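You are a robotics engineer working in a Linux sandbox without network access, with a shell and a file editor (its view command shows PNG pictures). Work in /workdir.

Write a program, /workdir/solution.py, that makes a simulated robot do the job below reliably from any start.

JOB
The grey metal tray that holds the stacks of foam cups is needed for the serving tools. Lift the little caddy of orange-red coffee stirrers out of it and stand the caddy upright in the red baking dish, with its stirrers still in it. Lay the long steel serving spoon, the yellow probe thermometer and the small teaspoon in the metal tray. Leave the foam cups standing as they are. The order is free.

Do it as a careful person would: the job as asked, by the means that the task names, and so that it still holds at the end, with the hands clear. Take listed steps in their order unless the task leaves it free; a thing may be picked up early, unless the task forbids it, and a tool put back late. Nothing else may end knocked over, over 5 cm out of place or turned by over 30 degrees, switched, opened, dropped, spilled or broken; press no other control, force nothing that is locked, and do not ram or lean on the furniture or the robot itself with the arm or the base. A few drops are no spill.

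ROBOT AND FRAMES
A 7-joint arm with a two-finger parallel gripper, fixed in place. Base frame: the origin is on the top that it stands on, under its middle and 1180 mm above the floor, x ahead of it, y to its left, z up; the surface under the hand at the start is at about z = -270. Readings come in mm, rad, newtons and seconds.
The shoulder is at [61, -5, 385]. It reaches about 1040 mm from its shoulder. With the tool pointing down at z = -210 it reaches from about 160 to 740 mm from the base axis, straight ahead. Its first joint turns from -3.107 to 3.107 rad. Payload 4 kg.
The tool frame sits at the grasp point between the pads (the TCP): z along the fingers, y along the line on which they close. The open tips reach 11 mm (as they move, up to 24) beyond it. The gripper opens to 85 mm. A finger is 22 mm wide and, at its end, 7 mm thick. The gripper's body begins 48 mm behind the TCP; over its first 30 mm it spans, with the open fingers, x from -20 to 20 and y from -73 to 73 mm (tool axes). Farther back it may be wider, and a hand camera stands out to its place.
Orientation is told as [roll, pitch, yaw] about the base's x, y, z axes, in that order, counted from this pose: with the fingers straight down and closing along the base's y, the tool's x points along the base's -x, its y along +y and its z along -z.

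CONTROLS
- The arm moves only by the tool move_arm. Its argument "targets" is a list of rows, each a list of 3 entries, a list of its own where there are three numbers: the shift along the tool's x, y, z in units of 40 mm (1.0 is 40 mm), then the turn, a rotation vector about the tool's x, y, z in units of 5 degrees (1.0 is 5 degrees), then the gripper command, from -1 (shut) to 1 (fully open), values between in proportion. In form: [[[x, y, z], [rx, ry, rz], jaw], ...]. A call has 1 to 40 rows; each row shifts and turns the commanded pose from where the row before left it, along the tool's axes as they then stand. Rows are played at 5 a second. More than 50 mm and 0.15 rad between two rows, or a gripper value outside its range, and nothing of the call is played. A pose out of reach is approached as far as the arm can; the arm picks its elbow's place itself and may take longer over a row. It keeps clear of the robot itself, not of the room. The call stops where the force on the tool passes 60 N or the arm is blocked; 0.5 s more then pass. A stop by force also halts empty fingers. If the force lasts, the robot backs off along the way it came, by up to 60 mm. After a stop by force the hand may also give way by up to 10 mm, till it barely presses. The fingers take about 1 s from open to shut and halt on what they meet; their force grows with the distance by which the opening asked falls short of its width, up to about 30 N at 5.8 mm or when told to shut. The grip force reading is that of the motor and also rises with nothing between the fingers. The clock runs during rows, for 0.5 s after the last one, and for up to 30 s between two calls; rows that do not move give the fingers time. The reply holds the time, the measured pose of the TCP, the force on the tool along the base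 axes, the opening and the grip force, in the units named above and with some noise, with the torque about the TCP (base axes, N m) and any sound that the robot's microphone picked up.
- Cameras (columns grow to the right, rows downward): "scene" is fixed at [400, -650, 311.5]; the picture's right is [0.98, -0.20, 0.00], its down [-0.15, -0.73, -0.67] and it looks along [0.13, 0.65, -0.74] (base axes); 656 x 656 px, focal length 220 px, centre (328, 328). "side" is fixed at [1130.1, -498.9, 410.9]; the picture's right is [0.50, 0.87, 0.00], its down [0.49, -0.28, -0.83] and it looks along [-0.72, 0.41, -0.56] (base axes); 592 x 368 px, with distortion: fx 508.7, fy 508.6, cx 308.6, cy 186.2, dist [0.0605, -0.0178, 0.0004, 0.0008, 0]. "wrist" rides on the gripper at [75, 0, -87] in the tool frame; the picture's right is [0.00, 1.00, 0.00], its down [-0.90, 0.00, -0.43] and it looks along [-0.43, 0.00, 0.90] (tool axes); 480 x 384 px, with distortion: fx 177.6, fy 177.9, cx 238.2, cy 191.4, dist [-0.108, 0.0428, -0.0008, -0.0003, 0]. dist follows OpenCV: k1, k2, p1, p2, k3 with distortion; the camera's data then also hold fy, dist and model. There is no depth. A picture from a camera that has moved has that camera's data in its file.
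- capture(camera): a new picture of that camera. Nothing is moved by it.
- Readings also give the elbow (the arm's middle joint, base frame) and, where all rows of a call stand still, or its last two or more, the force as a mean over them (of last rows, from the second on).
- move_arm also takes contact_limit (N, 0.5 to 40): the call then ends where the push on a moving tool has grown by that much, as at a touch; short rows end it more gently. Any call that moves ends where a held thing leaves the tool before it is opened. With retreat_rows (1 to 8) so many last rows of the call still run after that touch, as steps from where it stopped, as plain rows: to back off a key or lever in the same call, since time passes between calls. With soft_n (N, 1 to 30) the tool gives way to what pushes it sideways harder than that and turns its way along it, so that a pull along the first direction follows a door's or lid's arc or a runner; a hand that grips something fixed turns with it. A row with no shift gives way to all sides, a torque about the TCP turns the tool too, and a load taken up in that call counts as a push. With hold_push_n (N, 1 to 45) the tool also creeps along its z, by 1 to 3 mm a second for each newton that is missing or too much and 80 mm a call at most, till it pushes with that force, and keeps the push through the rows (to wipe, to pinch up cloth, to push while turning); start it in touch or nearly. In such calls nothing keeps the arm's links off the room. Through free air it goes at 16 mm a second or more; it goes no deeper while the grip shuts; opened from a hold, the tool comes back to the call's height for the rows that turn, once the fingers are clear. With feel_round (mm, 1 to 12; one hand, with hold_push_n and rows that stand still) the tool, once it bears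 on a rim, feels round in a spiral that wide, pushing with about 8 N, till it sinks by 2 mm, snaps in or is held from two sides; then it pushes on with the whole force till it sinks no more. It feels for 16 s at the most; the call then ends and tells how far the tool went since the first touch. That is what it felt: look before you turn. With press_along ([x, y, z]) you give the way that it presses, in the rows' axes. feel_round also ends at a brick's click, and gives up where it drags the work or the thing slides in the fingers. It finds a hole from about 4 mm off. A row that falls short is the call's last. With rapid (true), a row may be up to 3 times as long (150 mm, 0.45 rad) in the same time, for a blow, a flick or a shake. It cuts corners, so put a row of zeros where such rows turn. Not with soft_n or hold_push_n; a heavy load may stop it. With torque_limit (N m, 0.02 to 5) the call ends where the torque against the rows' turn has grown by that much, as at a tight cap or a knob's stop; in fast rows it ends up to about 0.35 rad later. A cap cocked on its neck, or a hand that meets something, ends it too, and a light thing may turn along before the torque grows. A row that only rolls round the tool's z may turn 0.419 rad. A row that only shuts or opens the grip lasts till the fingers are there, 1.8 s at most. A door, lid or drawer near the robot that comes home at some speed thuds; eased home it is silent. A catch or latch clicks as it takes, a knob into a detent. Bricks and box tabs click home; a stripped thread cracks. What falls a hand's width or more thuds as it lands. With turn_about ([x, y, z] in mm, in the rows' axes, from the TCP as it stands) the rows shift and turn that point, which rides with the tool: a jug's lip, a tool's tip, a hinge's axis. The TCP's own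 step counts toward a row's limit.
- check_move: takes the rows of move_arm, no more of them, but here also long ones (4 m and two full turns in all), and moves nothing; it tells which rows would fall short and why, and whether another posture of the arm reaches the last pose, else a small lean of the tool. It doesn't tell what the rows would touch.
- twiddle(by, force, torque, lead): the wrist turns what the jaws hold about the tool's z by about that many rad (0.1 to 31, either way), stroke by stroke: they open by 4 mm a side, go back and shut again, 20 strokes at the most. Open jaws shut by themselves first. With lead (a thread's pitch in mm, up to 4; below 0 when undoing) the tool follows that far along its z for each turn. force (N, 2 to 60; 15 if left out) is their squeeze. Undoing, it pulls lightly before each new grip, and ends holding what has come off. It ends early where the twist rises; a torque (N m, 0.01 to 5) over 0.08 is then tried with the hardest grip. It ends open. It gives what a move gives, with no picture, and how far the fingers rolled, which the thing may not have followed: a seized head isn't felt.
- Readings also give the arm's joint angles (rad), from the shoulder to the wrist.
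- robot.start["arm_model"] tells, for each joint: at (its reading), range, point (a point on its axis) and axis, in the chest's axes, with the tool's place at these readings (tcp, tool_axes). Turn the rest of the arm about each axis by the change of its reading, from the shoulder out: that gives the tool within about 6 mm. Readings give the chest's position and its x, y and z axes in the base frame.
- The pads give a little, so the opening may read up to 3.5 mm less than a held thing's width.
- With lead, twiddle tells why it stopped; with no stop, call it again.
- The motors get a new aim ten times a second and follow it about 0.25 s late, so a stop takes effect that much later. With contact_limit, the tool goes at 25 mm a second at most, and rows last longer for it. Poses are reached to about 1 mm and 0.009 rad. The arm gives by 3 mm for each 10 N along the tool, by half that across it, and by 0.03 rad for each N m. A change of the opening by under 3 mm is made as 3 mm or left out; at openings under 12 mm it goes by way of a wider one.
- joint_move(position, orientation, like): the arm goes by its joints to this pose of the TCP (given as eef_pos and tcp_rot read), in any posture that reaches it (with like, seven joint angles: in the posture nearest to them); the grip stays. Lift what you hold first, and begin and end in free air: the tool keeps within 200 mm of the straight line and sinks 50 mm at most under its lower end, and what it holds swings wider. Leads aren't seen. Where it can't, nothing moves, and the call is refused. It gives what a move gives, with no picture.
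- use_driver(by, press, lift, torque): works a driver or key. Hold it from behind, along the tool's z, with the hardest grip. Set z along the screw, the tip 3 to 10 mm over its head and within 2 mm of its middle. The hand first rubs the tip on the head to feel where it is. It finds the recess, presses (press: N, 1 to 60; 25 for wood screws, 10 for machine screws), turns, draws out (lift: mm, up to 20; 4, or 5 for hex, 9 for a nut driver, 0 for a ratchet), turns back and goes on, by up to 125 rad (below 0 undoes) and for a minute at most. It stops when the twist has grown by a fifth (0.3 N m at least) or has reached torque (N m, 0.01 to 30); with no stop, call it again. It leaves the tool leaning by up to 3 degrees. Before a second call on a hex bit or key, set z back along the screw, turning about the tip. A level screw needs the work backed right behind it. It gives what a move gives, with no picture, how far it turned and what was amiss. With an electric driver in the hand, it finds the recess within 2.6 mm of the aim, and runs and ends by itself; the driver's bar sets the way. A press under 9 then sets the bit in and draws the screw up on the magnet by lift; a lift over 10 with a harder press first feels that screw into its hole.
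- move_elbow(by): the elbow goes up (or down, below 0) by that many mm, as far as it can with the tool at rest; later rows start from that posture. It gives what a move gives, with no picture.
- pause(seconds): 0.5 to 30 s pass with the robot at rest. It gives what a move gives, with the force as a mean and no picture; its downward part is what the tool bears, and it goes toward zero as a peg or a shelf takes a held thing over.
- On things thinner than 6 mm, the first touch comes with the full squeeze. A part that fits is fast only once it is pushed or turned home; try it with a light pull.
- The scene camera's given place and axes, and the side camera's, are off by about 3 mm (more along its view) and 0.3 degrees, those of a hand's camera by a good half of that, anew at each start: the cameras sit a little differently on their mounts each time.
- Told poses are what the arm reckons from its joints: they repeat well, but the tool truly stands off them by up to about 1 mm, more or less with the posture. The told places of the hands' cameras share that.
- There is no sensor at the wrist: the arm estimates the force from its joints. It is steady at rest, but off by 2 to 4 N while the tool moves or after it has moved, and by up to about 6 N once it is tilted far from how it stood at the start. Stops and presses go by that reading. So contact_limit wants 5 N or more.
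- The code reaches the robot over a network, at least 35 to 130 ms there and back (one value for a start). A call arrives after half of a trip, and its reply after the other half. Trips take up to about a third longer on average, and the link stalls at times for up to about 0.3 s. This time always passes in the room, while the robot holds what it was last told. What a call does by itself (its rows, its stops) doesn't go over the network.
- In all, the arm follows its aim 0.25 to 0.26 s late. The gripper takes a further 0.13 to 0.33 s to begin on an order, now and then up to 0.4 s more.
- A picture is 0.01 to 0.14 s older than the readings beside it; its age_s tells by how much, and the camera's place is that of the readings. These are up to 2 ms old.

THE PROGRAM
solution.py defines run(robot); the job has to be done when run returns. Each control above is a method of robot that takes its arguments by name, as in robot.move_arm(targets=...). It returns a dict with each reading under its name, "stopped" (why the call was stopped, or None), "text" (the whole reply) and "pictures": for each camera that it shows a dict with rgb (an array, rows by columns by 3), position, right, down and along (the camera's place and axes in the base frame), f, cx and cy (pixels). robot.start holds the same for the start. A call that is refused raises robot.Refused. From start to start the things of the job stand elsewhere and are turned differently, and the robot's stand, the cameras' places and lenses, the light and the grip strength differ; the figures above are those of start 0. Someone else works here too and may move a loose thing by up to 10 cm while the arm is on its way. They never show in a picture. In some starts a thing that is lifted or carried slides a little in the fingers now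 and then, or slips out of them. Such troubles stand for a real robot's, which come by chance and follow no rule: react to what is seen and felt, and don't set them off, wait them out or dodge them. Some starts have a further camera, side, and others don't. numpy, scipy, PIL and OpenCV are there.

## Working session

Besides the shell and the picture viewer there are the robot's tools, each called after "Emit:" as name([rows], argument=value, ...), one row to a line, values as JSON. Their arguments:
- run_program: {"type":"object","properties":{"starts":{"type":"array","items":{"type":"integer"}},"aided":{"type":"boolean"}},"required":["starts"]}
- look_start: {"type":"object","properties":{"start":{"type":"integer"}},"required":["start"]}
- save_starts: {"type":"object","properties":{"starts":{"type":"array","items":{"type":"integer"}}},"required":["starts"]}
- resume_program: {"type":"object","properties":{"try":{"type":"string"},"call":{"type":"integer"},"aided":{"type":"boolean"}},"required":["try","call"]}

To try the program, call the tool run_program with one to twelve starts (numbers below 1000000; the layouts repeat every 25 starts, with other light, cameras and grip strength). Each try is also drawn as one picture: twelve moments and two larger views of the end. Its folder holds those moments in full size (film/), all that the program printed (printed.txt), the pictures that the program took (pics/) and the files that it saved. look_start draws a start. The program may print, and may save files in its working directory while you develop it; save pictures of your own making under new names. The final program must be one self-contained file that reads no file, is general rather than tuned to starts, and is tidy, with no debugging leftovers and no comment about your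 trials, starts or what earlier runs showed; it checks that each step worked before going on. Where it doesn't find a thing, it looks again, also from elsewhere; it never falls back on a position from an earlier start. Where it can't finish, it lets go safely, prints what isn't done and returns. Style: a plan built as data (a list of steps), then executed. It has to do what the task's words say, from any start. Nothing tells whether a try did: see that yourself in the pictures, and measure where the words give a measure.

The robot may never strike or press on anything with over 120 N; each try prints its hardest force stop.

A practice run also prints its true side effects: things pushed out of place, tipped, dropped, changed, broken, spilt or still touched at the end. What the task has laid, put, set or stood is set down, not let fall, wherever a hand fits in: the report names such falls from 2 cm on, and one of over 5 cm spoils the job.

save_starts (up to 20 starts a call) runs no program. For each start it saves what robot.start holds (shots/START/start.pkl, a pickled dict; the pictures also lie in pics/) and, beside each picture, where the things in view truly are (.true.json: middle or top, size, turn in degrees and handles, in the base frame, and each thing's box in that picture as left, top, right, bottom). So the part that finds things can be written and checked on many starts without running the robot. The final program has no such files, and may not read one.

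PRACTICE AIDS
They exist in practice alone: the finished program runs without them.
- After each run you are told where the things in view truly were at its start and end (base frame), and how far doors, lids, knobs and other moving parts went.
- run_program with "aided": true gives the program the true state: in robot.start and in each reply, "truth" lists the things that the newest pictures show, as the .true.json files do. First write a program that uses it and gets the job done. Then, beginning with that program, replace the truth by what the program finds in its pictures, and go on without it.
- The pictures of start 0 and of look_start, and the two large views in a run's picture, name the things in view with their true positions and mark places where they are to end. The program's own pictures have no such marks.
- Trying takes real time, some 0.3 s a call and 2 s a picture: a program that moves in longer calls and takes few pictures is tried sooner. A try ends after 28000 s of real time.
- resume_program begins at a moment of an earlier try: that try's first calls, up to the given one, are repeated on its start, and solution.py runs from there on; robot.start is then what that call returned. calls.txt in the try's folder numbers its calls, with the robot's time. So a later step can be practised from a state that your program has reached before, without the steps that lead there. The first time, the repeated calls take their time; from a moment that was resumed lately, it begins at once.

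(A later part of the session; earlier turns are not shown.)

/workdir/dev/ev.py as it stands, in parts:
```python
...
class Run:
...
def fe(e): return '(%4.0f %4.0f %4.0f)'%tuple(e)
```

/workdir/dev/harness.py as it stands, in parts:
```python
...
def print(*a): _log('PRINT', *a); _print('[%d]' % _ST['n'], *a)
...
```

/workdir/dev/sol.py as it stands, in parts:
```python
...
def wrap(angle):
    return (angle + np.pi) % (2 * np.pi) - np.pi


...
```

Emit:
run_program(starts=[121,146,171,150,153,155,157,158,159,161,162,164], aided=true)

```text
start 121: the program ran to its end; ended at 458 s after 219 calls; force stops 0; side effects: none; picture: runs/014_start121/film.png
truly, at the start (base frame, mm): stirrer caddy middle [560.0, 616.0, 27.0], turned 135.0 degrees; dish top [123.0, 451.0, 5.0], turned 22.0 degrees; serving spoon middle [309.0, 121.0, 11.0], turned 61.0 degrees; galvanised cup tray top [635.0, 595.0, 3.0], turned 135.0 degrees; probe thermometer middle [237.0, 652.0, 10.0], turned -39.0 degrees; teaspoon middle [458.0, 704.0, 7.0], turned -164.0 degrees; probe thermometer on button middle [307.0, 596.0, 28.0], slid to -0.0 (shut 0.0, open 4.0); baking dish middle [123.0, 451.0, 29.0], turned 22.0 degrees; coffee stirrer middle [549.0, 639.0, 42.0], turned 135.0 degrees; coffee stirrer middle [557.0, 631.0, 42.0], turned 135.0 degrees; coffee stirrer middle [566.0, 622.0, 42.0], turned 135.0 degrees; coffee stirrer middle [574.0, 614.0, 42.0], turned 135.0 degrees; coffee stirrer middle [583.0, 605.0, 42.0], turned 135.0 degrees
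truly, at the end (base frame, mm): stirrer caddy middle [120.0, 450.0, 28.0], turned 173.0 degrees; dish top [123.0, 451.0, 5.0], turned 22.0 degrees; serving spoon middle [588.0, 554.0, 15.0], turned -174.0 degrees; galvanised cup tray top [635.0, 595.0, 3.0], turned 135.0 degrees; probe thermometer middle [637.0, 486.0, 14.0], turned -147.0 degrees; teaspoon middle [577.0, 651.0, 11.0], turned -133.0 degrees; coffee stirrer middle [145.0, 455.0, 43.0], turned 173.0 degrees; coffee stirrer middle [133.0, 457.0, 43.0], turned 173.0 degrees; coffee stirrer middle [121.0, 459.0, 43.0], turned 173.0 degrees; coffee stirrer middle [109.0, 460.0, 43.0], turned 173.0 degrees; coffee stirrer middle [98.0, 462.0, 43.0], turned 173.0 degrees; baking dish middle [123.0, 451.0, 29.0], turned 22.0 degrees
truly, parts that move: probe thermometer on button slides from 0 (shut) to 4 (open) mm: -0 at the start, -0 to -0 on the way, -0 at the end; tea towel drawer slides from 0 (shut) to 400 (open) mm: 0 at the start, 0 to 0 on the way, 0 at the end; spoon drawer slides from 0 (shut) to 400 (open) mm: 0 at the start, 0 to 0 on the way, 0 at the end
[83] serving spoon: the serving spoon is no longer where it was
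[216] The job is done.
bad 13 calls 216 sim 458 cpu 169

start 146: the program ran to its end; ended at 522 s after 279 calls; force stops 0; side effects: none; picture: runs/014_start146/film.png
truly, at the start (base frame, mm): stirrer caddy middle [560.0, 616.0, 27.0], turned 135.0 degrees; dish top [123.0, 451.0, 5.0], turned 22.0 degrees; serving spoon middle [309.0, 121.0, 11.0], turned 61.0 degrees; galvanised cup tray top [635.0, 595.0, 3.0], turned 135.0 degrees; probe thermometer middle [237.0, 652.0, 10.0], turned -38.0 degrees; teaspoon middle [458.0, 704.0, 7.0], turned -163.0 degrees; baking dish middle [123.0, 451.0, 29.0], turned 22.0 degrees; probe thermometer on button middle [307.0, 596.0, 28.0], slid to -0.0 (shut 0.0, open 4.0)
truly, at the end (base frame, mm): stirrer caddy middle [119.0, 449.0, 28.0], turned 173.0 degrees; dish top [121.0, 449.0, 5.0], turned 22.0 degrees; serving spoon middle [630.0, 525.0, 15.0], turned -175.0 degrees; galvanised cup tray top [672.0, 568.0, 3.0], turned 135.0 degrees; probe thermometer middle [677.0, 456.0, 14.0], turned -148.0 degrees; teaspoon middle [642.0, 624.0, 11.0], turned -153.0 degrees; coffee stirrer middle [143.0, 455.0, 43.0], turned 173.0 degrees; coffee stirrer middle [132.0, 456.0, 43.0], turned 173.0 degrees; coffee stirrer middle [120.0, 458.0, 43.0], turned 173.0 degrees; coffee stirrer middle [108.0, 459.0, 43.0], turned 173.0 degrees; coffee stirrer middle [96.0, 461.0, 43.0], turned 173.0 degrees; baking dish middle [121.0, 449.0, 29.0], turned 22.0 degrees
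truly, parts that move: probe thermometer on button slides from 0 (shut) to 4 (open) mm: -0 at the start, -0 to -0 on the way, -0 at the end; tea towel drawer slides from 0 (shut) to 400 (open) mm: 0 at the start, 0 to 0 on the way, 0 at the end; spoon drawer slides from 0 (shut) to 400 (open) mm: 0 at the start, 0 to 0 on the way, 0 at the end
[120] probe thermometer: the probe thermometer is no longer where it was
[160] teaspoon: stopped in row 6: the held thing left the tool; the commanded pose is now the measured one
[175] teaspoon: the held thing left the tool; the commanded pose is now the measured one
[190] teaspoon: stopped in row 6: the held thing left the tool; the commanded pose is now the measured one
[272] The job is done.
bad 11 calls 272 sim 522 cpu 173

start 171: the program ran to its end; ended at 387 s after 211 calls; force stops 0; side effects: none; picture: runs/014_start171/film.png
truly, at the start (base frame, mm): stirrer caddy middle [560.0, 616.0, 27.0], turned 135.0 degrees; dish top [123.0, 451.0, 5.0], turned 22.0 degrees; serving spoon middle [309.0, 121.0, 11.0], turned 61.0 degrees; galvanised cup tray top [635.0, 595.0, 3.0], turned 135.0 degrees; probe thermometer middle [237.0, 652.0, 10.0], turned -39.0 degrees; teaspoon middle [458.0, 704.0, 7.0], turned -164.0 degrees; dotted succulent pot middle [799.0, 333.0, 370.0], turned 148.0 degrees; wooden succulent box middle [245.0, -221.0, 359.0], turned 135.0 degrees
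truly, at the end (base frame, mm): stirrer caddy middle [125.0, 452.0, 28.0], turned 172.0 degrees; dish top [123.0, 451.0, 5.0], turned 22.0 degrees; serving spoon middle [626.0, 544.0, 15.0], turned -152.0 degrees; galvanised cup tray top [635.0, 595.0, 3.0], turned 135.0 degrees; probe thermometer middle [544.0, 601.0, 14.0], turned -141.0 degrees; teaspoon middle [618.0, 471.0, 11.0], turned -147.0 degrees; coffee stirrer middle [150.0, 457.0, 43.0], turned 172.0 degrees; coffee stirrer middle [138.0, 459.0, 43.0], turned 172.0 degrees; coffee stirrer middle [127.0, 461.0, 43.0], turned 172.0 degrees; coffee stirrer middle [115.0, 462.0, 43.0], turned 172.0 degrees; coffee stirrer middle [103.0, 464.0, 43.0], turned 172.0 degrees; baking dish middle [123.0, 451.0, 29.0], turned 22.0 degrees
truly, parts that move: probe thermometer on button slides from 0 (shut) to 4 (open) mm: -0 at the start, -0 to -0 on the way, -0 at the end; tea towel drawer slides from 0 (shut) to 400 (open) mm: 0 at the start, 0 to 0 on the way, 0 at the end; spoon drawer slides from 0 (shut) to 400 (open) mm: 0 at the start, 0 to 0 on the way, 0 at the end
[66] serving spoon: the fingers do not hold the serving spoon
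[89] serving spoon: the serving spoon is no longer where it was
[209] The job is done.
bad 2 calls 209 sim 387 cpu 105

start 150: the program ran to its end; ended at 329 s after 185 calls; force stops 0; side effects: none; picture: runs/014_start150/film.png
truly, at the start (base frame, mm): stirrer caddy middle [390.0, -281.0, -243.0], turned 0.0 degrees; dish top [479.0, 154.0, -265.0], turned -141.0 degrees; serving spoon middle [413.0, 428.0, -259.0], turned -4.0 degrees; galvanised cup tray top [322.0, -320.0, -267.0], turned 0.0 degrees; probe thermometer middle [658.0, -164.0, -260.0], turned 81.0 degrees; teaspoon middle [494.0, -154.0, -263.0], turned -87.0 degrees; foam cup middle [238.0, -465.0, 42.0], turned 0.0 degrees; foam cup middle [238.0, -465.0, 25.0], turned 0.0 degrees; foam cup middle [238.0, -465.0, 9.0], turned 0.0 degrees; foam cup middle [323.0, -455.0, -24.0], turned 0.0 degrees; foam cup middle [238.0, -465.0, -8.0], turned 0.0 degrees; foam cup middle [323.0, -455.0, -40.0], turned 0.0 degrees; foam cup middle [238.0, -465.0, -24.0], turned 0.0 degrees; foam cup middle [323.0, -455.0, -57.0], turned 0.0 degrees; foam cup middle [238.0, -465.0, -41.0], turned 0.0 degrees; foam cup middle [323.0, -455.0, -73.0], turned 0.0 degrees
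truly, at the end (base frame, mm): stirrer caddy middle [476.0, 156.0, -242.0], turned 39.0 degrees; dish top [479.0, 154.0, -265.0], turned -141.0 degrees; serving spoon middle [257.0, -269.0, -255.0], turned -77.0 degrees; galvanised cup tray top [322.0, -320.0, -267.0], turned 0.0 degrees; probe thermometer middle [384.0, -274.0, -256.0], turned 90.0 degrees; teaspoon middle [304.0, -221.0, -259.0], turned -89.0 degrees; coffee stirrer middle [472.0, 142.0, -227.0], turned 39.0 degrees; coffee stirrer middle [482.0, 149.0, -227.0], turned 39.0 degrees; coffee stirrer middle [463.0, 134.0, -227.0], turned 39.0 degrees; coffee stirrer middle [491.0, 157.0, -227.0], turned 39.0 degrees; coffee stirrer middle [500.0, 164.0, -227.0], turned 39.0 degrees; baking dish middle [479.0, 154.0, -241.0], turned -141.0 degrees
truly, parts that move: probe thermometer on button slides from 0 (shut) to 4 (open) mm: -0 at the start, -0 to -0 on the way, -0 at the end; tea towel drawer slides from 0 (shut) to 400 (open) mm: 0 at the start, 0 to 0 on the way, 0 at the end; serving spoon drawer slides from 0 (shut) to 400 (open) mm: 0 at the start, 0 to 0 on the way, 0 at the end; spoon drawer slides from 0 (shut) to 400 (open) mm: 0 at the start, 0 to 0 on the way, 0 at the end
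[185] The job is done.
bad 0 calls 185 sim 328 cpu 105

start 153: the program ran to its end; ended at 406 s after 235 calls; force stops 0; side effects: none; picture: runs/014_start153/film.png
truly, at the start (base frame, mm): stirrer caddy middle [390.0, -331.0, -243.0], turned 0.0 degrees; dish top [592.0, 3.0, -265.0], turned -2.0 degrees; serving spoon middle [491.0, 351.0, -259.0], turned 33.0 degrees; galvanised cup tray top [322.0, -370.0, -267.0], turned 0.0 degrees; probe thermometer middle [628.0, -487.0, -260.0], turned 90.0 degrees; teaspoon middle [592.0, -296.0, -263.0], turned 58.0 degrees; coffee stirrer middle [414.0, -340.0, -228.0], turned 0.0 degrees; coffee stirrer middle [402.0, -340.0, -228.0], turned 0.0 degrees; baking dish middle [592.0, 3.0, -241.0], turned -2.0 degrees; coffee stirrer middle [390.0, -340.0, -228.0], turned 0.0 degrees; foam cup middle [408.0, -505.0, -106.0], turned 0.0 degrees; foam cup middle [323.0, -505.0, -24.0], turned 0.0 degrees; coffee stirrer middle [378.0, -340.0, -228.0], turned 0.0 degrees; coffee stirrer middle [366.0, -340.0, -228.0], turned 0.0 degrees; foam cup middle [323.0, -505.0, -40.0], turned 0.0 degrees; foam cup middle [408.0, -505.0, -122.0], turned 0.0 degrees
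truly, at the end (base frame, mm): stirrer caddy middle [596.0, 5.0, -242.0], turned 29.0 degrees; dish top [592.0, 3.0, -265.0], turned -2.0 degrees; serving spoon middle [256.0, -317.0, -255.0], turned -78.0 degrees; galvanised cup tray top [322.0, -370.0, -267.0], turned 0.0 degrees; probe thermometer middle [384.0, -324.0, -256.0], turned 90.0 degrees; teaspoon middle [304.0, -264.0, -259.0], turned -91.0 degrees; coffee stirrer middle [589.0, -8.0, -227.0], turned 29.0 degrees; coffee stirrer middle [600.0, -3.0, -227.0], turned 29.0 degrees; coffee stirrer middle [579.0, -14.0, -227.0], turned 29.0 degrees; coffee stirrer middle [611.0, 3.0, -227.0], turned 29.0 degrees; coffee stirrer middle [621.0, 9.0, -227.0], turned 29.0 degrees; baking dish middle [592.0, 3.0, -241.0], turned -2.0 degrees
truly, parts that move: probe thermometer on button slides from 0 (shut) to 4 (open) mm: -0 at the start, -0 to -0 on the way, -0 at the end; tea towel drawer slides from 0 (shut) to 400 (open) mm: 0 at the start, 0 to 0 on the way, 0 at the end; spoon drawer slides from 0 (shut) to 400 (open) mm: 0 at the start, 0 to 0 on the way, 0 at the end
[84] serving spoon: stopped in row 7: the held thing left the tool; the commanded pose is now the measured one
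[130] probe thermometer: the held thing left the tool; the commanded pose is now the measured one
[174] teaspoon: the held thing left the tool; the commanded pose is now the measured one
[235] The job is done.
bad 0 calls 235 sim 406 cpu 119

start 155: the program ran to its end; ended at 335 s after 193 calls; force stops 0; side effects: none; picture: runs/014_start155/film.png
truly, at the start (base frame, mm): stirrer caddy middle [390.0, -281.0, -243.0], turned 0.0 degrees; dish top [452.0, 48.0, -265.0], turned -176.0 degrees; serving spoon middle [529.0, 305.0, -259.0], turned 27.0 degrees; galvanised cup tray top [322.0, -320.0, -267.0], turned 0.0 degrees; probe thermometer middle [534.0, -328.0, -260.0], turned 66.0 degrees; teaspoon middle [682.0, -264.0, -263.0], turned 98.0 degrees; foam cup middle [323.0, -455.0, -24.0], turned 0.0 degrees; foam cup middle [323.0, -455.0, -40.0], turned 0.0 degrees; foam cup middle [238.0, -465.0, 42.0], turned 0.0 degrees; foam cup middle [323.0, -455.0, -57.0], turned 0.0 degrees; foam cup middle [238.0, -465.0, 25.0], turned 0.0 degrees; foam cup middle [238.0, -465.0, 9.0], turned 0.0 degrees; foam cup middle [323.0, -455.0, -73.0], turned 0.0 degrees; foam cup middle [238.0, -465.0, -8.0], turned 0.0 degrees; foam cup middle [238.0, -465.0, -24.0], turned 0.0 degrees; foam cup middle [323.0, -455.0, -90.0], turned 0.0 degrees
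truly, at the end (base frame, mm): stirrer caddy middle [453.0, 47.0, -242.0], turned 20.0 degrees; dish top [452.0, 48.0, -265.0], turned -176.0 degrees; serving spoon middle [254.0, -272.0, -255.0], turned -79.0 degrees; galvanised cup tray top [322.0, -320.0, -267.0], turned 0.0 degrees; probe thermometer middle [384.0, -277.0, -256.0], turned 90.0 degrees; teaspoon middle [295.0, -232.0, -259.0], turned 95.0 degrees; coffee stirrer middle [444.0, 35.0, -227.0], turned 20.0 degrees; coffee stirrer middle [433.0, 31.0, -227.0], turned 20.0 degrees; coffee stirrer middle [455.0, 39.0, -227.0], turned 20.0 degrees; coffee stirrer middle [467.0, 43.0, -227.0], turned 20.0 degrees; coffee stirrer middle [478.0, 47.0, -227.0], turned 20.0 degrees; baking dish middle [452.0, 48.0, -241.0], turned -176.0 degrees
truly, parts that move: probe thermometer on button slides from 0 (shut) to 4 (open) mm: -0 at the start, -0 to -0 on the way, -0 at the end; tea towel drawer slides from 0 (shut) to 400 (open) mm: 0 at the start, 0 to 0 on the way, 0 at the end; serving spoon drawer slides from 0 (shut) to 400 (open) mm: 0 at the start, 0 to 0 on the way, 0 at the end; spoon drawer slides from 0 (shut) to 400 (open) mm: 0 at the start, 0 to 0 on the way, 0 at the end
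[79] serving spoon: the serving spoon is no longer where it was
[193] The job is done.
bad 0 calls 193 sim 335 cpu 118

start 157: the program ran to its end; ended at 334 s after 188 calls; force stops 0; side effects: none; picture: runs/014_start157/film.png
truly, at the start (base frame, mm): stirrer caddy middle [390.0, -281.0, -243.0], turned 0.0 degrees; dish top [437.0, 46.0, -265.0], turned 179.0 degrees; serving spoon middle [474.0, 230.0, -259.0], turned -158.0 degrees; galvanised cup tray top [322.0, -320.0, -267.0], turned 0.0 degrees; probe thermometer middle [619.0, -355.0, -260.0], turned 30.0 degrees; teaspoon middle [674.0, -190.0, -263.0], turned 174.0 degrees; baking dish middle [437.0, 46.0, -241.0], turned 179.0 degrees; coffee stirrer middle [414.0, -290.0, -228.0], turned 0.0 degrees
truly, at the end (base frame, mm): stirrer caddy middle [439.0, 50.0, -242.0], turned 29.0 degrees; dish top [437.0, 46.0, -265.0], turned 179.0 degrees; serving spoon middle [327.0, -260.0, -255.0], turned 108.0 degrees; galvanised cup tray top [322.0, -320.0, -267.0], turned 0.0 degrees; probe thermometer middle [257.0, -273.0, -256.0], turned -78.0 degrees; teaspoon middle [401.0, -279.0, -259.0], turned 96.0 degrees; coffee stirrer middle [433.0, 37.0, -227.0], turned 29.0 degrees; coffee stirrer middle [443.0, 43.0, -227.0], turned 30.0 degrees; coffee stirrer middle [422.0, 31.0, -227.0], turned 29.0 degrees; coffee stirrer middle [454.0, 49.0, -227.0], turned 30.0 degrees; coffee stirrer middle [464.0, 54.0, -227.0], turned 30.0 degrees; baking dish middle [437.0, 46.0, -241.0], turned 179.0 degrees
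truly, parts that move: tea towel drawer slides from 0 (shut) to 400 (open) mm: 0 at the start, 0 to 0 on the way, 0 at the end; probe thermometer on button slides from 0 (shut) to 4 (open) mm: -0 at the start, -0 to -0 on the way, -0 at the end; spoon drawer slides from 0 (shut) to 400 (open) mm: 0 at the start, 0 to 0 on the way, 0 at the end
[188] The job is done.
bad 2 calls 188 sim 334 cpu 112

start 158: the program ran to its end; ended at 320 s after 181 calls; force stops 0; side effects: none; picture: runs/014_start158/film.png
truly, at the start (base frame, mm): stirrer caddy middle [390.0, -281.0, -243.0], turned 0.0 degrees; dish top [457.0, 61.0, -265.0], turned 177.0 degrees; serving spoon middle [383.0, 326.0, -259.0], turned -172.0 degrees; galvanised cup tray top [322.0, -320.0, -267.0], turned 0.0 degrees; probe thermometer middle [690.0, -219.0, -260.0], turned -77.0 degrees; teaspoon middle [519.0, -274.0, -263.0], turned -116.0 degrees; baking dish middle [457.0, 61.0, -241.0], turned 177.0 degrees
truly, at the end (base frame, mm): stirrer caddy middle [455.0, 62.0, -242.0], turned 27.0 degrees; dish top [457.0, 61.0, -265.0], turned 177.0 degrees; serving spoon middle [326.0, -269.0, -255.0], turned 108.0 degrees; galvanised cup tray top [322.0, -320.0, -267.0], turned 0.0 degrees; probe thermometer middle [255.0, -283.0, -256.0], turned -79.0 degrees; teaspoon middle [398.0, -269.0, -259.0], turned -90.0 degrees; coffee stirrer middle [448.0, 49.0, -227.0], turned 27.0 degrees; coffee stirrer middle [459.0, 54.0, -227.0], turned 27.0 degrees; coffee stirrer middle [437.0, 44.0, -227.0], turned 27.0 degrees; coffee stirrer middle [469.0, 60.0, -227.0], turned 27.0 degrees; coffee stirrer middle [480.0, 65.0, -227.0], turned 27.0 degrees; baking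 dish middle [457.0, 61.0, -241.0], turned 177.0 degrees
truly, parts that move: tea towel drawer slides from 0 (shut) to 400 (open) mm: 0 at the start, 0 to 0 on the way, 0 at the end; probe thermometer on button slides from 0 (shut) to 4 (open) mm: -0 at the start, -0 to -0 on the way, -0 at the end; serving spoon drawer slides from 0 (shut) to 400 (open) mm: 0 at the start, 0 to 0 on the way, 0 at the end; spoon drawer slides from 0 (shut) to 400 (open) mm: 0 at the start, 0 to 0 on the way, 0 at the end
[181] The job is done.
bad 0 calls 181 sim 320 cpu 108

start 159: the program ran to its end; ended at 367 s after 209 calls; force stops 0; side effects: none; picture: runs/014_start159/film.png
truly, at the start (base frame, mm): stirrer caddy middle [390.0, -281.0, -243.0], turned 0.0 degrees; dish top [450.0, 30.0, -265.0], turned 0.0 degrees; serving spoon middle [536.0, 289.0, -259.0], turned 152.0 degrees; galvanised cup tray top [322.0, -320.0, -267.0], turned 0.0 degrees; probe thermometer middle [610.0, -290.0, -260.0], turned 90.0 degrees; teaspoon middle [669.0, -217.0, -263.0], turned -83.0 degrees; foam cup middle [238.0, -465.0, 42.0], turned 0.0 degrees; foam cup middle [238.0, -465.0, 25.0], turned 0.0 degrees; foam cup middle [238.0, -465.0, 9.0], turned 0.0 degrees; foam cup middle [238.0, -465.0, -8.0], turned 0.0 degrees; foam cup middle [323.0, -455.0, -24.0], turned 0.0 degrees; foam cup middle [238.0, -465.0, -24.0], turned 0.0 degrees; foam cup middle [323.0, -455.0, -40.0], turned 0.0 degrees; foam cup middle [238.0, -465.0, -41.0], turned 0.0 degrees; foam cup middle [323.0, -455.0, -57.0], turned 0.0 degrees; foam cup middle [238.0, -465.0, -57.0], turned 0.0 degrees
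truly, at the end (base frame, mm): stirrer caddy middle [449.0, 27.0, -242.0], turned 15.0 degrees; dish top [450.0, 30.0, -265.0], turned 0.0 degrees; serving spoon middle [326.0, -271.0, -255.0], turned 108.0 degrees; galvanised cup tray top [322.0, -320.0, -267.0], turned 0.0 degrees; probe thermometer middle [391.0, -272.0, -256.0], turned 96.0 degrees; teaspoon middle [262.0, -294.0, -259.0], turned -87.0 degrees; coffee stirrer middle [440.0, 16.0, -227.0], turned 15.0 degrees; coffee stirrer middle [428.0, 13.0, -227.0], turned 15.0 degrees; coffee stirrer middle [451.0, 19.0, -227.0], turned 15.0 degrees; coffee stirrer middle [463.0, 22.0, -227.0], turned 15.0 degrees; coffee stirrer middle [474.0, 25.0, -227.0], turned 15.0 degrees; baking dish middle [450.0, 30.0, -241.0], turned 0.0 degrees
truly, parts that move: probe thermometer on button slides from 0 (shut) to 4 (open) mm: -0 at the start, -0 to -0 on the way, -0 at the end; tea towel drawer slides from 0 (shut) to 400 (open) mm: 0 at the start, 0 to 0 on the way, 0 at the end; serving spoon drawer slides from 0 (shut) to 400 (open) mm: 0 at the start, 0 to 0 on the way, 0 at the end; spoon drawer slides from 0 (shut) to 400 (open) mm: 0 at the start, 0 to 0 on the way, 0 at the end
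[135] teaspoon: the fingers do not hold the teaspoon
[150] teaspoon: the held thing left the tool; the commanded pose is now the measured one
[209] The job is done.
bad 0 calls 209 sim 367 cpu 116

start 161: the program ran to its end; ended at 352 s after 201 calls; force stops 0; side effects: none; picture: runs/014_start161/film.png
truly, at the start (base frame, mm): stirrer caddy middle [390.0, -281.0, -243.0], turned 0.0 degrees; dish top [386.0, 98.0, -265.0], turned -133.0 degrees; serving spoon middle [602.0, 384.0, -259.0], turned -95.0 degrees; galvanised cup tray top [322.0, -320.0, -267.0], turned 0.0 degrees; probe thermometer middle [526.0, -257.0, -260.0], turned -75.0 degrees; teaspoon middle [694.0, -147.0, -263.0], turned 115.0 degrees; foam cup middle [323.0, -455.0, -24.0], turned 0.0 degrees; foam cup middle [408.0, -455.0, -106.0], turned 0.0 degrees; foam cup middle [323.0, -455.0, -40.0], turned 0.0 degrees; foam cup middle [323.0, -455.0, -57.0], turned 0.0 degrees; foam cup middle [408.0, -455.0, -122.0], turned 0.0 degrees; foam cup middle [323.0, -455.0, -73.0], turned 0.0 degrees; foam cup middle [408.0, -455.0, -139.0], turned 0.0 degrees; foam cup middle [323.0, -455.0, -90.0], turned 0.0 degrees; coffee stirrer middle [414.0, -290.0, -228.0], turned 0.0 degrees; coffee stirrer middle [402.0, -290.0, -228.0], turned 0.0 degrees
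truly, at the end (base frame, mm): stirrer caddy middle [386.0, 101.0, -242.0], turned 49.0 degrees; dish top [386.0, 98.0, -265.0], turned -133.0 degrees; serving spoon middle [255.0, -263.0, -255.0], turned -78.0 degrees; galvanised cup tray top [322.0, -320.0, -267.0], turned 0.0 degrees; probe thermometer middle [383.0, -256.0, -256.0], turned -91.0 degrees; teaspoon middle [303.0, -227.0, -259.0], turned 90.0 degrees; coffee stirrer middle [393.0, 96.0, -227.0], turned 49.0 degrees; coffee stirrer middle [385.0, 87.0, -227.0], turned 49.0 degrees; coffee stirrer middle [401.0, 105.0, -227.0], turned 49.0 degrees; coffee stirrer middle [377.0, 78.0, -227.0], turned 49.0 degrees; coffee stirrer middle [409.0, 114.0, -227.0], turned 49.0 degrees; baking dish middle [386.0, 98.0, -241.0], turned -133.0 degrees
truly, parts that move: probe thermometer on button slides from 0 (shut) to 4 (open) mm: -0 at the start, -0 to -0 on the way, -0 at the end; tea towel drawer slides from 0 (shut) to 400 (open) mm: 0 at the start, 0 to 0 on the way, 0 at the end; serving spoon drawer slides from 0 (shut) to 400 (open) mm: 0 at the start, 0 to 0 on the way, 0 at the end; spoon drawer slides from 0 (shut) to 400 (open) mm: 0 at the start, 0 to 0 on the way, 0 at the end
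[141] teaspoon: the fingers do not hold the teaspoon
[201] The job is done.
bad 1 calls 201 sim 352 cpu 117

start 162: the program ran to its end; ended at 328 s after 187 calls; force stops 0; side effects: none; picture: runs/014_start162/film.png
truly, at the start (base frame, mm): stirrer caddy middle [390.0, -281.0, -243.0], turned 0.0 degrees; dish top [450.0, 30.0, -265.0], turned 0.0 degrees; serving spoon middle [278.0, 292.0, -259.0], turned 159.0 degrees; galvanised cup tray top [322.0, -320.0, -267.0], turned 0.0 degrees; probe thermometer middle [676.0, -139.0, -260.0], turned -75.0 degrees; teaspoon middle [559.0, -159.0, -263.0], turned 120.0 degrees; foam cup middle [323.0, -455.0, -24.0], turned 0.0 degrees; foam cup middle [323.0, -455.0, -40.0], turned 0.0 degrees; foam cup middle [323.0, -455.0, -57.0], turned 0.0 degrees; foam cup middle [323.0, -455.0, -73.0], turned 0.0 degrees; foam cup middle [238.0, -465.0, 42.0], turned 0.0 degrees; foam cup middle [238.0, -465.0, 25.0], turned 0.0 degrees; foam cup middle [408.0, -455.0, -106.0], turned 0.0 degrees; coffee stirrer middle [414.0, -290.0, -228.0], turned 0.0 degrees; coffee stirrer middle [402.0, -290.0, -228.0], turned 0.0 degrees; coffee stirrer middle [390.0, -290.0, -228.0], turned 0.0 degrees
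truly, at the end (base frame, mm): stirrer caddy middle [450.0, 31.0, -242.0], turned 16.0 degrees; dish top [450.0, 30.0, -265.0], turned 0.0 degrees; serving spoon middle [328.0, -273.0, -255.0], turned 108.0 degrees; galvanised cup tray top [322.0, -320.0, -267.0], turned 0.0 degrees; probe thermometer middle [255.0, -258.0, -256.0], turned -78.0 degrees; teaspoon middle [399.0, -282.0, -259.0], turned 90.0 degrees; coffee stirrer middle [441.0, 20.0, -227.0], turned 16.0 degrees; coffee stirrer middle [429.0, 16.0, -227.0], turned 16.0 degrees; coffee stirrer middle [453.0, 23.0, -227.0], turned 16.0 degrees; coffee stirrer middle [464.0, 26.0, -227.0], turned 16.0 degrees; coffee stirrer middle [476.0, 29.0, -227.0], turned 16.0 degrees; baking dish middle [450.0, 30.0, -241.0], turned 0.0 degrees
truly, parts that move: probe thermometer on button slides from 0 (shut) to 4 (open) mm: -0 at the start, -0 to -0 on the way, -0 at the end; tea towel drawer slides from 0 (shut) to 400 (open) mm: 0 at the start, 0 to 0 on the way, 0 at the end; spoon drawer slides from 0 (shut) to 400 (open) mm: 0 at the start, 0 to 0 on the way, 0 at the end
[187] The job is done.
bad 0 calls 187 sim 327 cpu 106

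start 164: the program ran to its end; ended at 427 s after 232 calls; force stops 0; side effects: none; picture: runs/014_start164/film.png
truly, at the start (base frame, mm): stirrer caddy middle [317.0, -501.0, -243.0], turned -178.0 degrees; dish top [399.0, 18.0, -265.0], turned 9.0 degrees; serving spoon middle [301.0, 323.0, -259.0], turned -108.0 degrees; galvanised cup tray top [384.0, -460.0, -267.0], turned -178.0 degrees; probe thermometer middle [622.0, -242.0, -260.0], turned 92.0 degrees; teaspoon middle [695.0, -271.0, -263.0], turned 73.0 degrees; foam cup middle [463.0, -312.0, 42.0], turned -178.0 degrees; foam cup middle [463.0, -312.0, 25.0], turned -178.0 degrees; foam cup middle [463.0, -312.0, 9.0], turned -178.0 degrees; foam cup middle [463.0, -312.0, -8.0], turned -178.0 degrees; foam cup middle [463.0, -312.0, -24.0], turned -178.0 degrees; foam cup middle [463.0, -312.0, -41.0], turned -178.0 degrees; foam cup middle [463.0, -312.0, -57.0], turned -178.0 degrees; foam cup middle [463.0, -312.0, -73.0], turned -178.0 degrees; foam cup middle [463.0, -312.0, -90.0], turned -178.0 degrees; foam cup middle [463.0, -312.0, -106.0], turned -178.0 degrees
truly, at the end (base frame, mm): stirrer caddy middle [397.0, 18.0, -242.0], turned -170.0 degrees; dish top [399.0, 18.0, -265.0], turned 9.0 degrees; serving spoon middle [451.0, -514.0, -255.0], turned 106.0 degrees; galvanised cup tray top [384.0, -460.0, -267.0], turned -178.0 degrees; probe thermometer middle [327.0, -524.0, -256.0], turned 93.0 degrees; teaspoon middle [399.0, -553.0, -259.0], turned 95.0 degrees; foam cup middle [463.0, -312.0, 42.0], turned -178.0 degrees; coffee stirrer middle [372.0, 22.0, -227.0], turned -170.0 degrees; coffee stirrer middle [384.0, 24.0, -227.0],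 turned -170.0 degrees; coffee stirrer middle [396.0, 26.0, -227.0], turned -170.0 degrees; foam cup middle [463.0, -312.0, 25.0], turned -178.0 degrees; coffee stirrer middle [407.0, 28.0, -227.0], turned -170.0 degrees; coffee stirrer middle [419.0, 30.0, -227.0], turned -170.0 degrees; foam cup middle [463.0, -312.0, 9.0], turned -178.0 degrees; foam cup middle [463.0, -312.0, -8.0], turned -178.0 degrees; foam cup middle [379.0, -325.0, -24.0], turned -178.0 degrees
truly, parts that move: probe thermometer on button slides from 0 (shut) to 4 (open) mm: -0 at the start, -0 to -0 on the way, -0 at the end; tea towel drawer slides from 0 (shut) to 400 (open) mm: 0 at the start, 0 to 0 on the way, 0 at the end; spoon drawer slides from 0 (shut) to 400 (open) mm: 0 at the start, 0 to 0 on the way, 0 at the end
[125] probe thermometer: stopped in row 5: the held thing left the tool; the commanded pose is now the measured one
[232] The job is done.
bad 1 calls 232 sim 427 cpu 126
```

```bash
cd /workdir/dev; cat > hist.py <<'E'
from ev import *
import sys
for name in sys.argv[1:]:
    R=Run(name);last={};print('==',name)
    for n,r in R.rec.items():
        for k,t in r['truth'].items():
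            if k in last and (np.hypot(*(t-last[k][1])[:2])>1.5 or abs(S.wrap(t[2]-last[k][1][2]))>.05) and not (r['hold'] and r['hold'][0]==k):
                print('  %s between %d and %d: %s -> %s tz %s'%(k,last[k][0],n,fe(last[k][1]*[1,1,57.3]),fe(t*[1,1,57.3]),r['tz'][k]))
            last[k]=(n,t)
E
python3 hist.py 014_start146 014_start171 014_start121; grep -E "BAD|MOVED|PRINT" ../runs/014_start{146,171,121,157,161,164}/log.txt | cut -c9-150
```

```text
== 014_start146
  stirrer caddy between 38 and 44: ( 121  453  172) -> ( 121  451  172) tz (28.0, 0)
  serving spoon between 98 and 108: ( 591  553 -175) -> ( 593  553 -175) tz (15.0, 0)
  probe thermometer between 115 and 120: ( 237  652  -38) -> ( 213  574  -27) tz (10.0, 0)
  stirrer caddy between 129 and 139: ( 121  451  172) -> ( 119  449  173) tz (28.0, 0)
  baking dish between 129 and 139: ( 123  451   22) -> ( 121  449   22) tz (5.0, 0)
  teaspoon between 156 and 166: ( 458  704 -163) -> ( 465  705 -164) tz (7.0, 13)
  teaspoon between 170 and 181: ( 465  705 -164) -> ( 519  708 -153) tz (7.0, 18)
  teaspoon between 186 and 197: ( 519  708 -153) -> ( 522  708 -154) tz (7.0, 0)
  serving spoon between 211 and 218: ( 593  553 -175) -> ( 630  525 -175) tz (15.0, 0)
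  metal tray between 211 and 218: ( 635  595  135) -> ( 672  568  135) tz (25.0, 0)
  probe thermometer between 211 and 218: ( 639  483 -148) -> ( 677  456 -148) tz (14.0, 0)
== 014_start171
  serving spoon between 55 and 62: ( 309  121   61) -> ( 337  173   61) tz (11.0, 0)
  serving spoon between 62 and 79: ( 337  173   61) -> ( 329  177   85) tz (11.0, 17)
== 014_start121
  stirrer caddy between 36 and 42: ( 121  448  173) -> ( 120  450  173) tz (28.0, 0)
  serving spoon between 76 and 83: ( 309  121   61) -> ( 265   83   63) tz (11.0, 0)
  teaspoon between 176 and 183: ( 576  649 -133) -> ( 577  651 -133) tz (11.0, 18)
014_start146/log.txt:[21 28s] search serving spoon 7 r 0.22 score 0.22 err (626.4 108.7 135.4) tz (11.0, 0) 6.9s BAD
014_start146/log.txt:[21 28s] search teaspoon 7 r 0.11 score 0.11 err (351.3 207.0 177.8) tz (7.0, 0) 7.2s BAD
014_start146/log.txt:[51 103s] update serving spoon 1 r 0.12 score 0.12 err (626.4 108.7 135.4) tz (11.0, 0) 5.1s BAD
014_start146/log.txt:[54 113s] update serving spoon 2 r 0.09 score 0.09 err (626.4 108.7 135.4) tz (11.0, 0) 4.9s BAD
014_start146/log.txt:[62 127s] search serving spoon 3 r 0.26 score 0.26 err (627.6 107.3 134.8) tz (11.0, 0) 5.0s BAD
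014_start146/log.txt:[62 127s] search teaspoon 3 r 0.19 score 0.19 err (263.9 487.6 -140.8) tz (7.0, 0) 5.3s BAD
014_start146/log.txt:[67 146s] update serving spoon 1 r 0.08 score 0.08 err (627.6 107.3 134.8) tz (11.0, 0) 4.9s BAD
014_start146/log.txt:[70 155s] update serving spoon 2 r 0.13 score 0.13 err (627.6 107.3 134.8) tz (11.0, 0) 4.7s BAD
014_start146/log.txt:[76 182s] update serving spoon 1 r 0.44 score 0.44 err (8.3 0.3 0.3) tz (11.0, 0) 3.4s BAD
014_start146/log.txt:[120 261s] still_there probe thermometer 1 r 0.00 score 0.00 err (-17.3 79.5 -11.5) tz (10.0, 0) 0.0s  MOVED
014_start146/log.txt:[120 261s] PRINT probe thermometer: the probe thermometer is no longer where it was
014_start146/log.txt:[122 264s] update probe thermometer 1 r 0.30 score 0.30 err (-2.4 -2.9 0.8) tz (10.0, 0) 0.9s BAD
014_start146/log.txt:[124 268s] update probe thermometer 2 r 0.42 score 0.42 err (-2.1 -3.1 0.9) tz (10.0, 0) 1.2s BAD
014_start146/log.txt:[160 333s] PRINT teaspoon: stopped in row 6: the held thing left the tool; the commanded pose is now the measured one
014_start146/log.txt:[175 361s] PRINT teaspoon: the held thing left the tool; the commanded pose is now the measured one
014_start146/log.txt:[190 387s] PRINT teaspoon: stopped in row 6: the held thing left the tool; the commanded pose is now the measured one
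014_start146/log.txt:[219 442s] still_there metal tray 2 r 0.00 score 0.26 err (1.5 -2.0 1.3) tz (25.0, 0) 0.6s  MOVED
014_start146/log.txt:[272 522s] PRINT The job is done.
014_start171/log.txt:[62 128s] still_there serving spoon 1 r 1.00 score 0.14 err (-55.3 -0.6 0.0) tz (11.0, 0) 0.1s BAD MOVED
014_start171/log.txt:[66 136s] PRINT serving spoon: the fingers do not hold the serving spoon
014_start171/log.txt:[89 180s] still_there serving spoon 1 r 0.00 score 0.09 err (3.8 0.2 -1.2) tz (11.0, 17) 0.1s BAD
014_start171/log.txt:[89 180s] PRINT serving spoon: the serving spoon is no longer where it was
014_start171/log.txt:[209 387s] PRINT The job is done.
014_start121/log.txt:[19 29s] search serving spoon 7 r 0.19 score 0.19 err (627.3 109.3 135.3) tz (11.0, 0) 6.7s BAD
014_start121/log.txt:[19 29s] search teaspoon 7 r 0.15 score 0.15 err (-319.7 -398.3 35.2) tz (7.0, 0) 6.8s BAD
014_start121/log.txt:[49 106s] update serving spoon 1 r 0.08 score 0.08 err (627.3 109.3 135.3) tz (11.0, 0) 5.3s BAD
014_start121/log.txt:[52 117s] update serving spoon 2 r 0.14 score 0.14 err (627.3 109.3 135.3) tz (11.0, 0) 4.8s BAD
014_start121/log.txt:[60 131s] search serving spoon 3 r 0.24 score 0.24 err (630.6 107.6 135.1) tz (11.0, 0) 4.4s BAD
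014_start121/log.txt:[60 131s] search teaspoon 3 r 0.18 score 0.18 err (255.5 470.3 -153.1) tz (7.0, 0) 5.3s BAD
014_start121/log.txt:[65 150s] update serving spoon 1 r 0.10 score 0.10 err (630.6 107.6 135.1) tz (11.0, 0) 5.1s BAD
014_start121/log.txt:[67 157s] update serving spoon 2 r 0.08 score 0.08 err (630.6 107.6 135.1) tz (11.0, 0) 5.0s BAD
014_start121/log.txt:[67 157s] search serving spoon 3 r 0.18 score 0.18 err (599.2 140.3 133.9) tz (11.0, 0) 5.2s BAD
014_start121/log.txt:[67 157s] search teaspoon 3 r 0.18 score 0.18 err (255.5 470.3 -153.1) tz (7.0, 0) 5.5s BAD
014_start121/log.txt:[69 179s] update serving spoon 1 r 0.05 score 0.05 err (599.2 140.3 133.9) tz (11.0, 0) 5.0s BAD
014_start121/log.txt:[71 187s] update serving spoon 2 r 0.05 score 0.05 err (599.2 140.3 133.9) tz (11.0, 0) 4.8s BAD
014_start121/log.txt:[76 213s] update serving spoon 1 r 0.41 score 0.41 err (9.4 -1.5 -0.2) tz (11.0, 0) 3.1s BAD
014_start121/log.txt:[83 229s] still_there serving spoon 1 r 0.00 score 0.03 err (63.1 -23.8 -2.2) tz (11.0, 0) 0.1s  MOVED
014_start121/log.txt:[83 229s] PRINT serving spoon: the serving spoon is no longer where it was
014_start121/log.txt:[216 458s] PRINT The job is done.
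014_start157/log.txt:[133 240s] update teaspoon 1 r 0.42 score 0.42 err (-3.5 -0.0 1.0) tz (-263.0, 0) 3.6s BAD
014_start157/log.txt:[136 250s] update teaspoon 2 r 0.45 score 0.45 err (-2.7 -1.2 0.4) tz (-263.0, 0) 4.4s BAD
014_start157/log.txt:[188 334s] PRINT The job is done.
014_start161/log.txt:[138 250s] still_there teaspoon 1 r 1.00 score 0.07 err (-56.5 -1.9 -0.5) tz (-263.0, 0) 0.1s BAD MOVED
014_start161/log.txt:[141 256s] PRINT teaspoon: the fingers do not hold the teaspoon
014_start161/log.txt:[201 352s] PRINT The job is done.
014_start164/log.txt:[79 154s] update serving spoon 1 r 0.45 score 0.45 err (7.1 -4.2 1.4) tz (-259.0, 0) 3.5s BAD
014_start164/log.txt:[125 246s] PRINT probe thermometer: stopped in row 5: the held thing left the tool; the commanded pose is now the measure
014_start164/log.txt:[232 427s] PRINT The job is done.
```

```bash
cd /workdir/runs; awk -F'[][ ]' '$2>=126 && $2<=140 || $2>=204 && $2<=250' 014_start146/log.txt | cut -c1-170
```

```text
[126 274s] hop 0.48 (264 515 140)(2.30 0.23 0.06) w 53.7 F (-0 1 -1) q (0.9 0.9 -0.3 1.5 0.0 0.8 1.2)  
[127 276s] hop 0.45 (291 536 99)(2.69 0.30 0.13) w 53.7 F (1 0 -1) q (0.9 1.1 -0.3 1.1 0.0 1.1 1.6)  
[128 277s] hop 0.03 (291 535 79)(2.69 0.30 0.13) w 53.7 F (1 1 1) q (0.9 1.2 -0.3 1.1 0.0 1.1 1.7)  
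[129 277s] still_there probe thermometer 1 r 1.00 score 0.50 err (-1.3 -2.7 0.9) tz (10.0, 0) 0.1s 
[130 281s] move 20 6 (291 537 26)(2.69 0.30 0.13) w 53.7 F (2 -0 2) q (0.9 1.3 -0.3 1.1 0.1 1.0 1.7) stopped in row 17: the force on the tool changed by as much as was as
[130 281s] touched -0.3 level -1.2
[131 282s] move 2  (290 534 28)(2.69 0.30 0.13) w 53.7 F (2 1 -0) q (0.9 1.2 -0.3 1.1 0.1 1.0 1.7)  
[132 283s] move 3  (290 534 28)(2.69 0.30 0.13) w 39.9 F (3 2 0) q (0.9 1.2 -0.3 1.1 0.1 1.0 1.7)  
[133 285s] move 7  (290 535 68)(2.69 0.29 0.14) w 39.6 F (-0 2 -4) q (0.9 1.2 -0.3 1.1 0.1 1.1 1.6)  
[133 285s] pick_up probe thermometer (89 2 30)(3.14 0.30 0.13)
[134 288s] hop 0.04 (291 535 78)(2.69 0.29 0.14) w 39.6 F (1 2 -4) q (0.9 1.2 -0.3 1.1 0.0 1.1 1.7)  
[135 290s] hop 0.39 (372 542 79)(2.16 0.29 0.10) w 39.6 F (2 1 -1) q (0.7 1.1 -0.3 1.1 0.0 0.9 1.3)  
[136 292s] hop 0.45 (453 551 78)(1.63 0.30 0.06) w 39.6 F (1 1 -0) q (0.7 1.1 -0.3 1.1 0.0 0.7 0.8)  
[137 294s] hop 0.47 (509 494 80)(1.10 0.30 0.03) w 39.6 F (-1 -2 -0) q (0.7 1.0 -0.2 1.3 0.0 0.5 0.4)  
[138 296s] hop 0.53 (567 438 81)(0.57 0.30 -0.00) w 39.6 F (2 -0 -2) q (0.8 1.0 0.1 1.3 0.0 0.5 -0.2)  
[140 296s] still_there metal tray 2 r 1.00 score 0.26 err (5.9 0.7 -0.1) tz (25.0, 0) 0.7s 
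[204 415s] hop 0.21 (318 480 298)(0.95 0.15 -0.00) w 20.1 F (1 -1 0) q (1.1 0.5 -0.0 1.5 0.0 1.0 -0.1)  
[205 417s] hop 0.22 (387 548 236)(0.97 0.22 -0.00) w 20.1 F (1 -1 2) q (1.0 0.8 -0.0 1.3 0.0 0.9 -0.1)  
[206 418s] hop 0.30 (457 616 174)(1.00 0.30 -0.00) w 20.1 F (2 0 -0) q (1.0 1.0 -0.0 1.0 0.0 0.8 -0.0)  
[207 418s] update teaspoon 1 r 0.50 score 0.50 err (3.5 -0.7 -1.7) tz (7.0, 0) 3.4s 
[208 423s] move 3  (457 616 174)(1.00 0.30 -0.00) w 30.0 F (2 -0 -0) q (1.0 1.0 -0.0 1.0 0.0 0.8 -0.0)  
[209 426s] hop 0.48 (481 660 116)(0.71 0.55 -0.07) w 30.0 F (1 -2 -3) q (1.2 1.1 0.3 1.1 0.0 0.5 -0.5)  
[210 429s] hop 0.65 (505 704 60)(0.43 0.80 -0.15) w 30.0 F (1 -3 -3) q (1.4 1.5 0.8 0.6 0.0 0.7 -1.1)  
[211 429s] still_there teaspoon 1 r 1.00 score 0.11 err (4.1 -2.4 -1.7) tz (7.0, 0) 0.1s 
[212 432s] move 15 6 (506 705 26)(0.42 0.81 -0.14) w 30.0 F (0 -2 -2) q (1.4 1.6 0.8 0.6 0.0 0.7 -1.2) stopped in row 12: the force on the tool changed by as much as was 
[212 432s] touched -0.3 level -0.8
[213 433s] move 2  (506 703 26)(0.42 0.79 -0.14) w 30.0 F (0 -1 -2) q (1.4 1.6 0.8 0.6 0.0 0.7 -1.2)  
[214 435s] move 3  (503 706 26)(0.42 0.79 -0.14) w 6.0 F (-2 1 -2) q (1.4 1.6 0.8 0.6 0.0 0.7 -1.2)  
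[215 437s] move 7  (507 702 67)(0.42 0.80 -0.15) w 5.7 F (1 -0 -1) q (1.4 1.5 0.8 0.6 0.0 0.7 -1.1)  
[216 438s] move 2  (504 705 67)(0.43 0.80 -0.15) w 5.7 F (1 -2 -0) q (1.4 1.5 0.8 0.6 0.0 0.7 -1.1)  
[216 438s] pick_up teaspoon (13 -3 28)(3.14 0.80 -0.15)
[217 442s] hop 0.84 (582 630 79)(0.78 0.80 -0.00) w 5.7 F (-1 -2 -1) q (1.0 1.2 0.2 1.2 0.1 -0.1 -0.3)  
[219 442s] still_there metal tray 2 r 0.00 score 0.26 err (1.5 -2.0 1.3) tz (25.0, 0) 0.6s  MOVED
[220 446s] hop 0.30 (567 586 154)(0.78 0.63 -0.00) w 5.7 F (2 -3 -2) q (0.9 1.0 0.1 1.3 -0.0 0.2 -0.1)  
[221 447s] hop 0.38 (553 542 229)(0.80 0.46 0.00) w 5.7 F (0 -2 -1) q (0.8 0.9 0.0 1.2 -0.0 0.6 -0.0)  
[222 449s] hop 0.41 (539 498 304)(0.80 0.29 0.00) w 5.7 F (0 0 0) q (0.8 0.8 0.0 1.1 -0.0 1.0 0.0)  
[223 449s] update metal tray 1 r 0.38 score 0.38 err (2.4 -3.5 -0.1) tz (3.0, 0) 0.3s 
[224 451s] hop 0.21 (558 464 393)(0.75 0.30 0.00) w 5.7 F (2 0 -2) q (0.8 0.7 0.0 0.9 -0.0 1.2 0.0)  
[225 451s] update metal tray 2 r 0.40 score 0.40 err (2.4 -3.5 0.2) tz (3.0, 0) 0.6s 
[226 455s] hop 0.50 (580 515 288)(0.66 0.47 0.01) w 5.7 F (1 -1 0) q (0.8 0.8 0.1 1.2 0.0 0.7 -0.2)  
[227 457s] hop 0.38 (602 565 184)(0.56 0.63 0.01) w 5.7 F (1 -4 -1) q (1.0 1.0 0.2 1.2 0.0 0.3 -0.4)  
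[228 458s] hop 0.33 (626 616 78)(0.48 0.80 -0.01) w 5.7 F (0 -2 -2) q (1.2 1.3 0.5 1.1 -0.1 0.1 -0.7)  
[230 458s] still_there metal tray 2 r 1.00 score 0.22 err (2.4 -3.5 -0.1) tz (25.0, 0) 0.5s 
[232 464s] move 18 6 (626 616 31)(0.47 0.81 0.01) w 5.7 F (2 -2 -1) q (1.2 1.4 0.6 1.0 -0.1 0.1 -0.7) stopped in row 16: the force on the tool changed by as much as was a
[233 465s] move 3  (625 616 30)(0.46 0.80 0.01) w 20.1 F (2 -2 -2) q (1.2 1.4 0.5 1.0 -0.1 0.1 -0.7)  
[234 467s] move 4  (625 616 42)(0.46 0.80 0.01) w 20.1 F (3 -1 -1) q (1.2 1.4 0.5 1.0 -0.1 0.1 -0.7)  
[235 468s] move 3  (625 615 68)(0.47 0.80 0.00) w 20.1 F (1 -4 -2) q (1.2 1.3 0.5 1.1 -0.1 0.1 -0.7)  
[236 470s] hop 0.34 (585 591 122)(0.50 0.55 -0.00) w 20.1 F (1 -2 -1) q (1.1 1.1 0.3 1.0 -0.0 0.5 -0.5)  
[237 472s] hop 0.43 (544 565 174)(0.52 0.30 0.00) w 20.1 F (1 1 -0) q (1.0 1.1 0.1 0.9 -0.0 0.9 -0.4)  
[238 472s] update teaspoon 1 r 0.60 score 0.60 err (0.0 -2.5 0.2) tz (11.0, 0) 4.4s 
[240 472s] still_there metal tray 2 r 1.00 score 0.33 err (2.4 0.7 0.2) tz (25.0, 0) 0.6s 
[241 480s] hop 0.42 (436 523 179)(0.74 0.23 0.00) w 20.1 F (2 1 -2) q (1.0 0.9 0.1 1.3 0.0 0.7 -0.2)  
[242 481s] hop 0.28 (328 482 183)(0.98 0.15 0.00) w 20.1 F (0 0 0) q (1.1 0.7 0.0 1.6 0.0 0.7 -0.1)  
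[243 482s] hop 0.21 (220 440 188)(1.21 0.07 -0.00) w 20.1 F (2 0 -1) q (1.2 0.6 0.0 1.8 -0.0 0.6 -0.0)  
[244 484s] hop 0.19 (112 398 193)(1.44 0.00 -0.00) w 20.1 F (1 -1 0) q (1.4 0.5 -0.0 2.0 0.0 0.7 -0.0)  
[245 484s] update stirrer caddy 1 r 0.40 score 0.40 err (2.1 0.4 -0.3) tz (28.0, 0) 0.5s 
[247 484s] still_there baking dish 2 r 1.00 score 0.57 err (-1.1 0.6 0.5) tz (5.0, 0) 0.5s 
[248 487s] hop 0.22 (224 421 189)(1.19 0.04 0.00) w 20.1 F (1 1 -0) q (1.2 0.6 0.0 1.8 -0.0 0.7 -0.0)  
[249 489s] hop 0.21 (334 446 188)(0.94 0.08 -0.00) w 20.1 F (1 1 1) q (1.0 0.7 0.0 1.6 0.0 0.7 -0.1)  
[250 490s] hop 0.30 (446 469 184)(0.70 0.11 -0.00) w 20.1 F (2 1 1) q (0.9 0.8 0.0 1.3 0.0 0.9 -0.2)  
```

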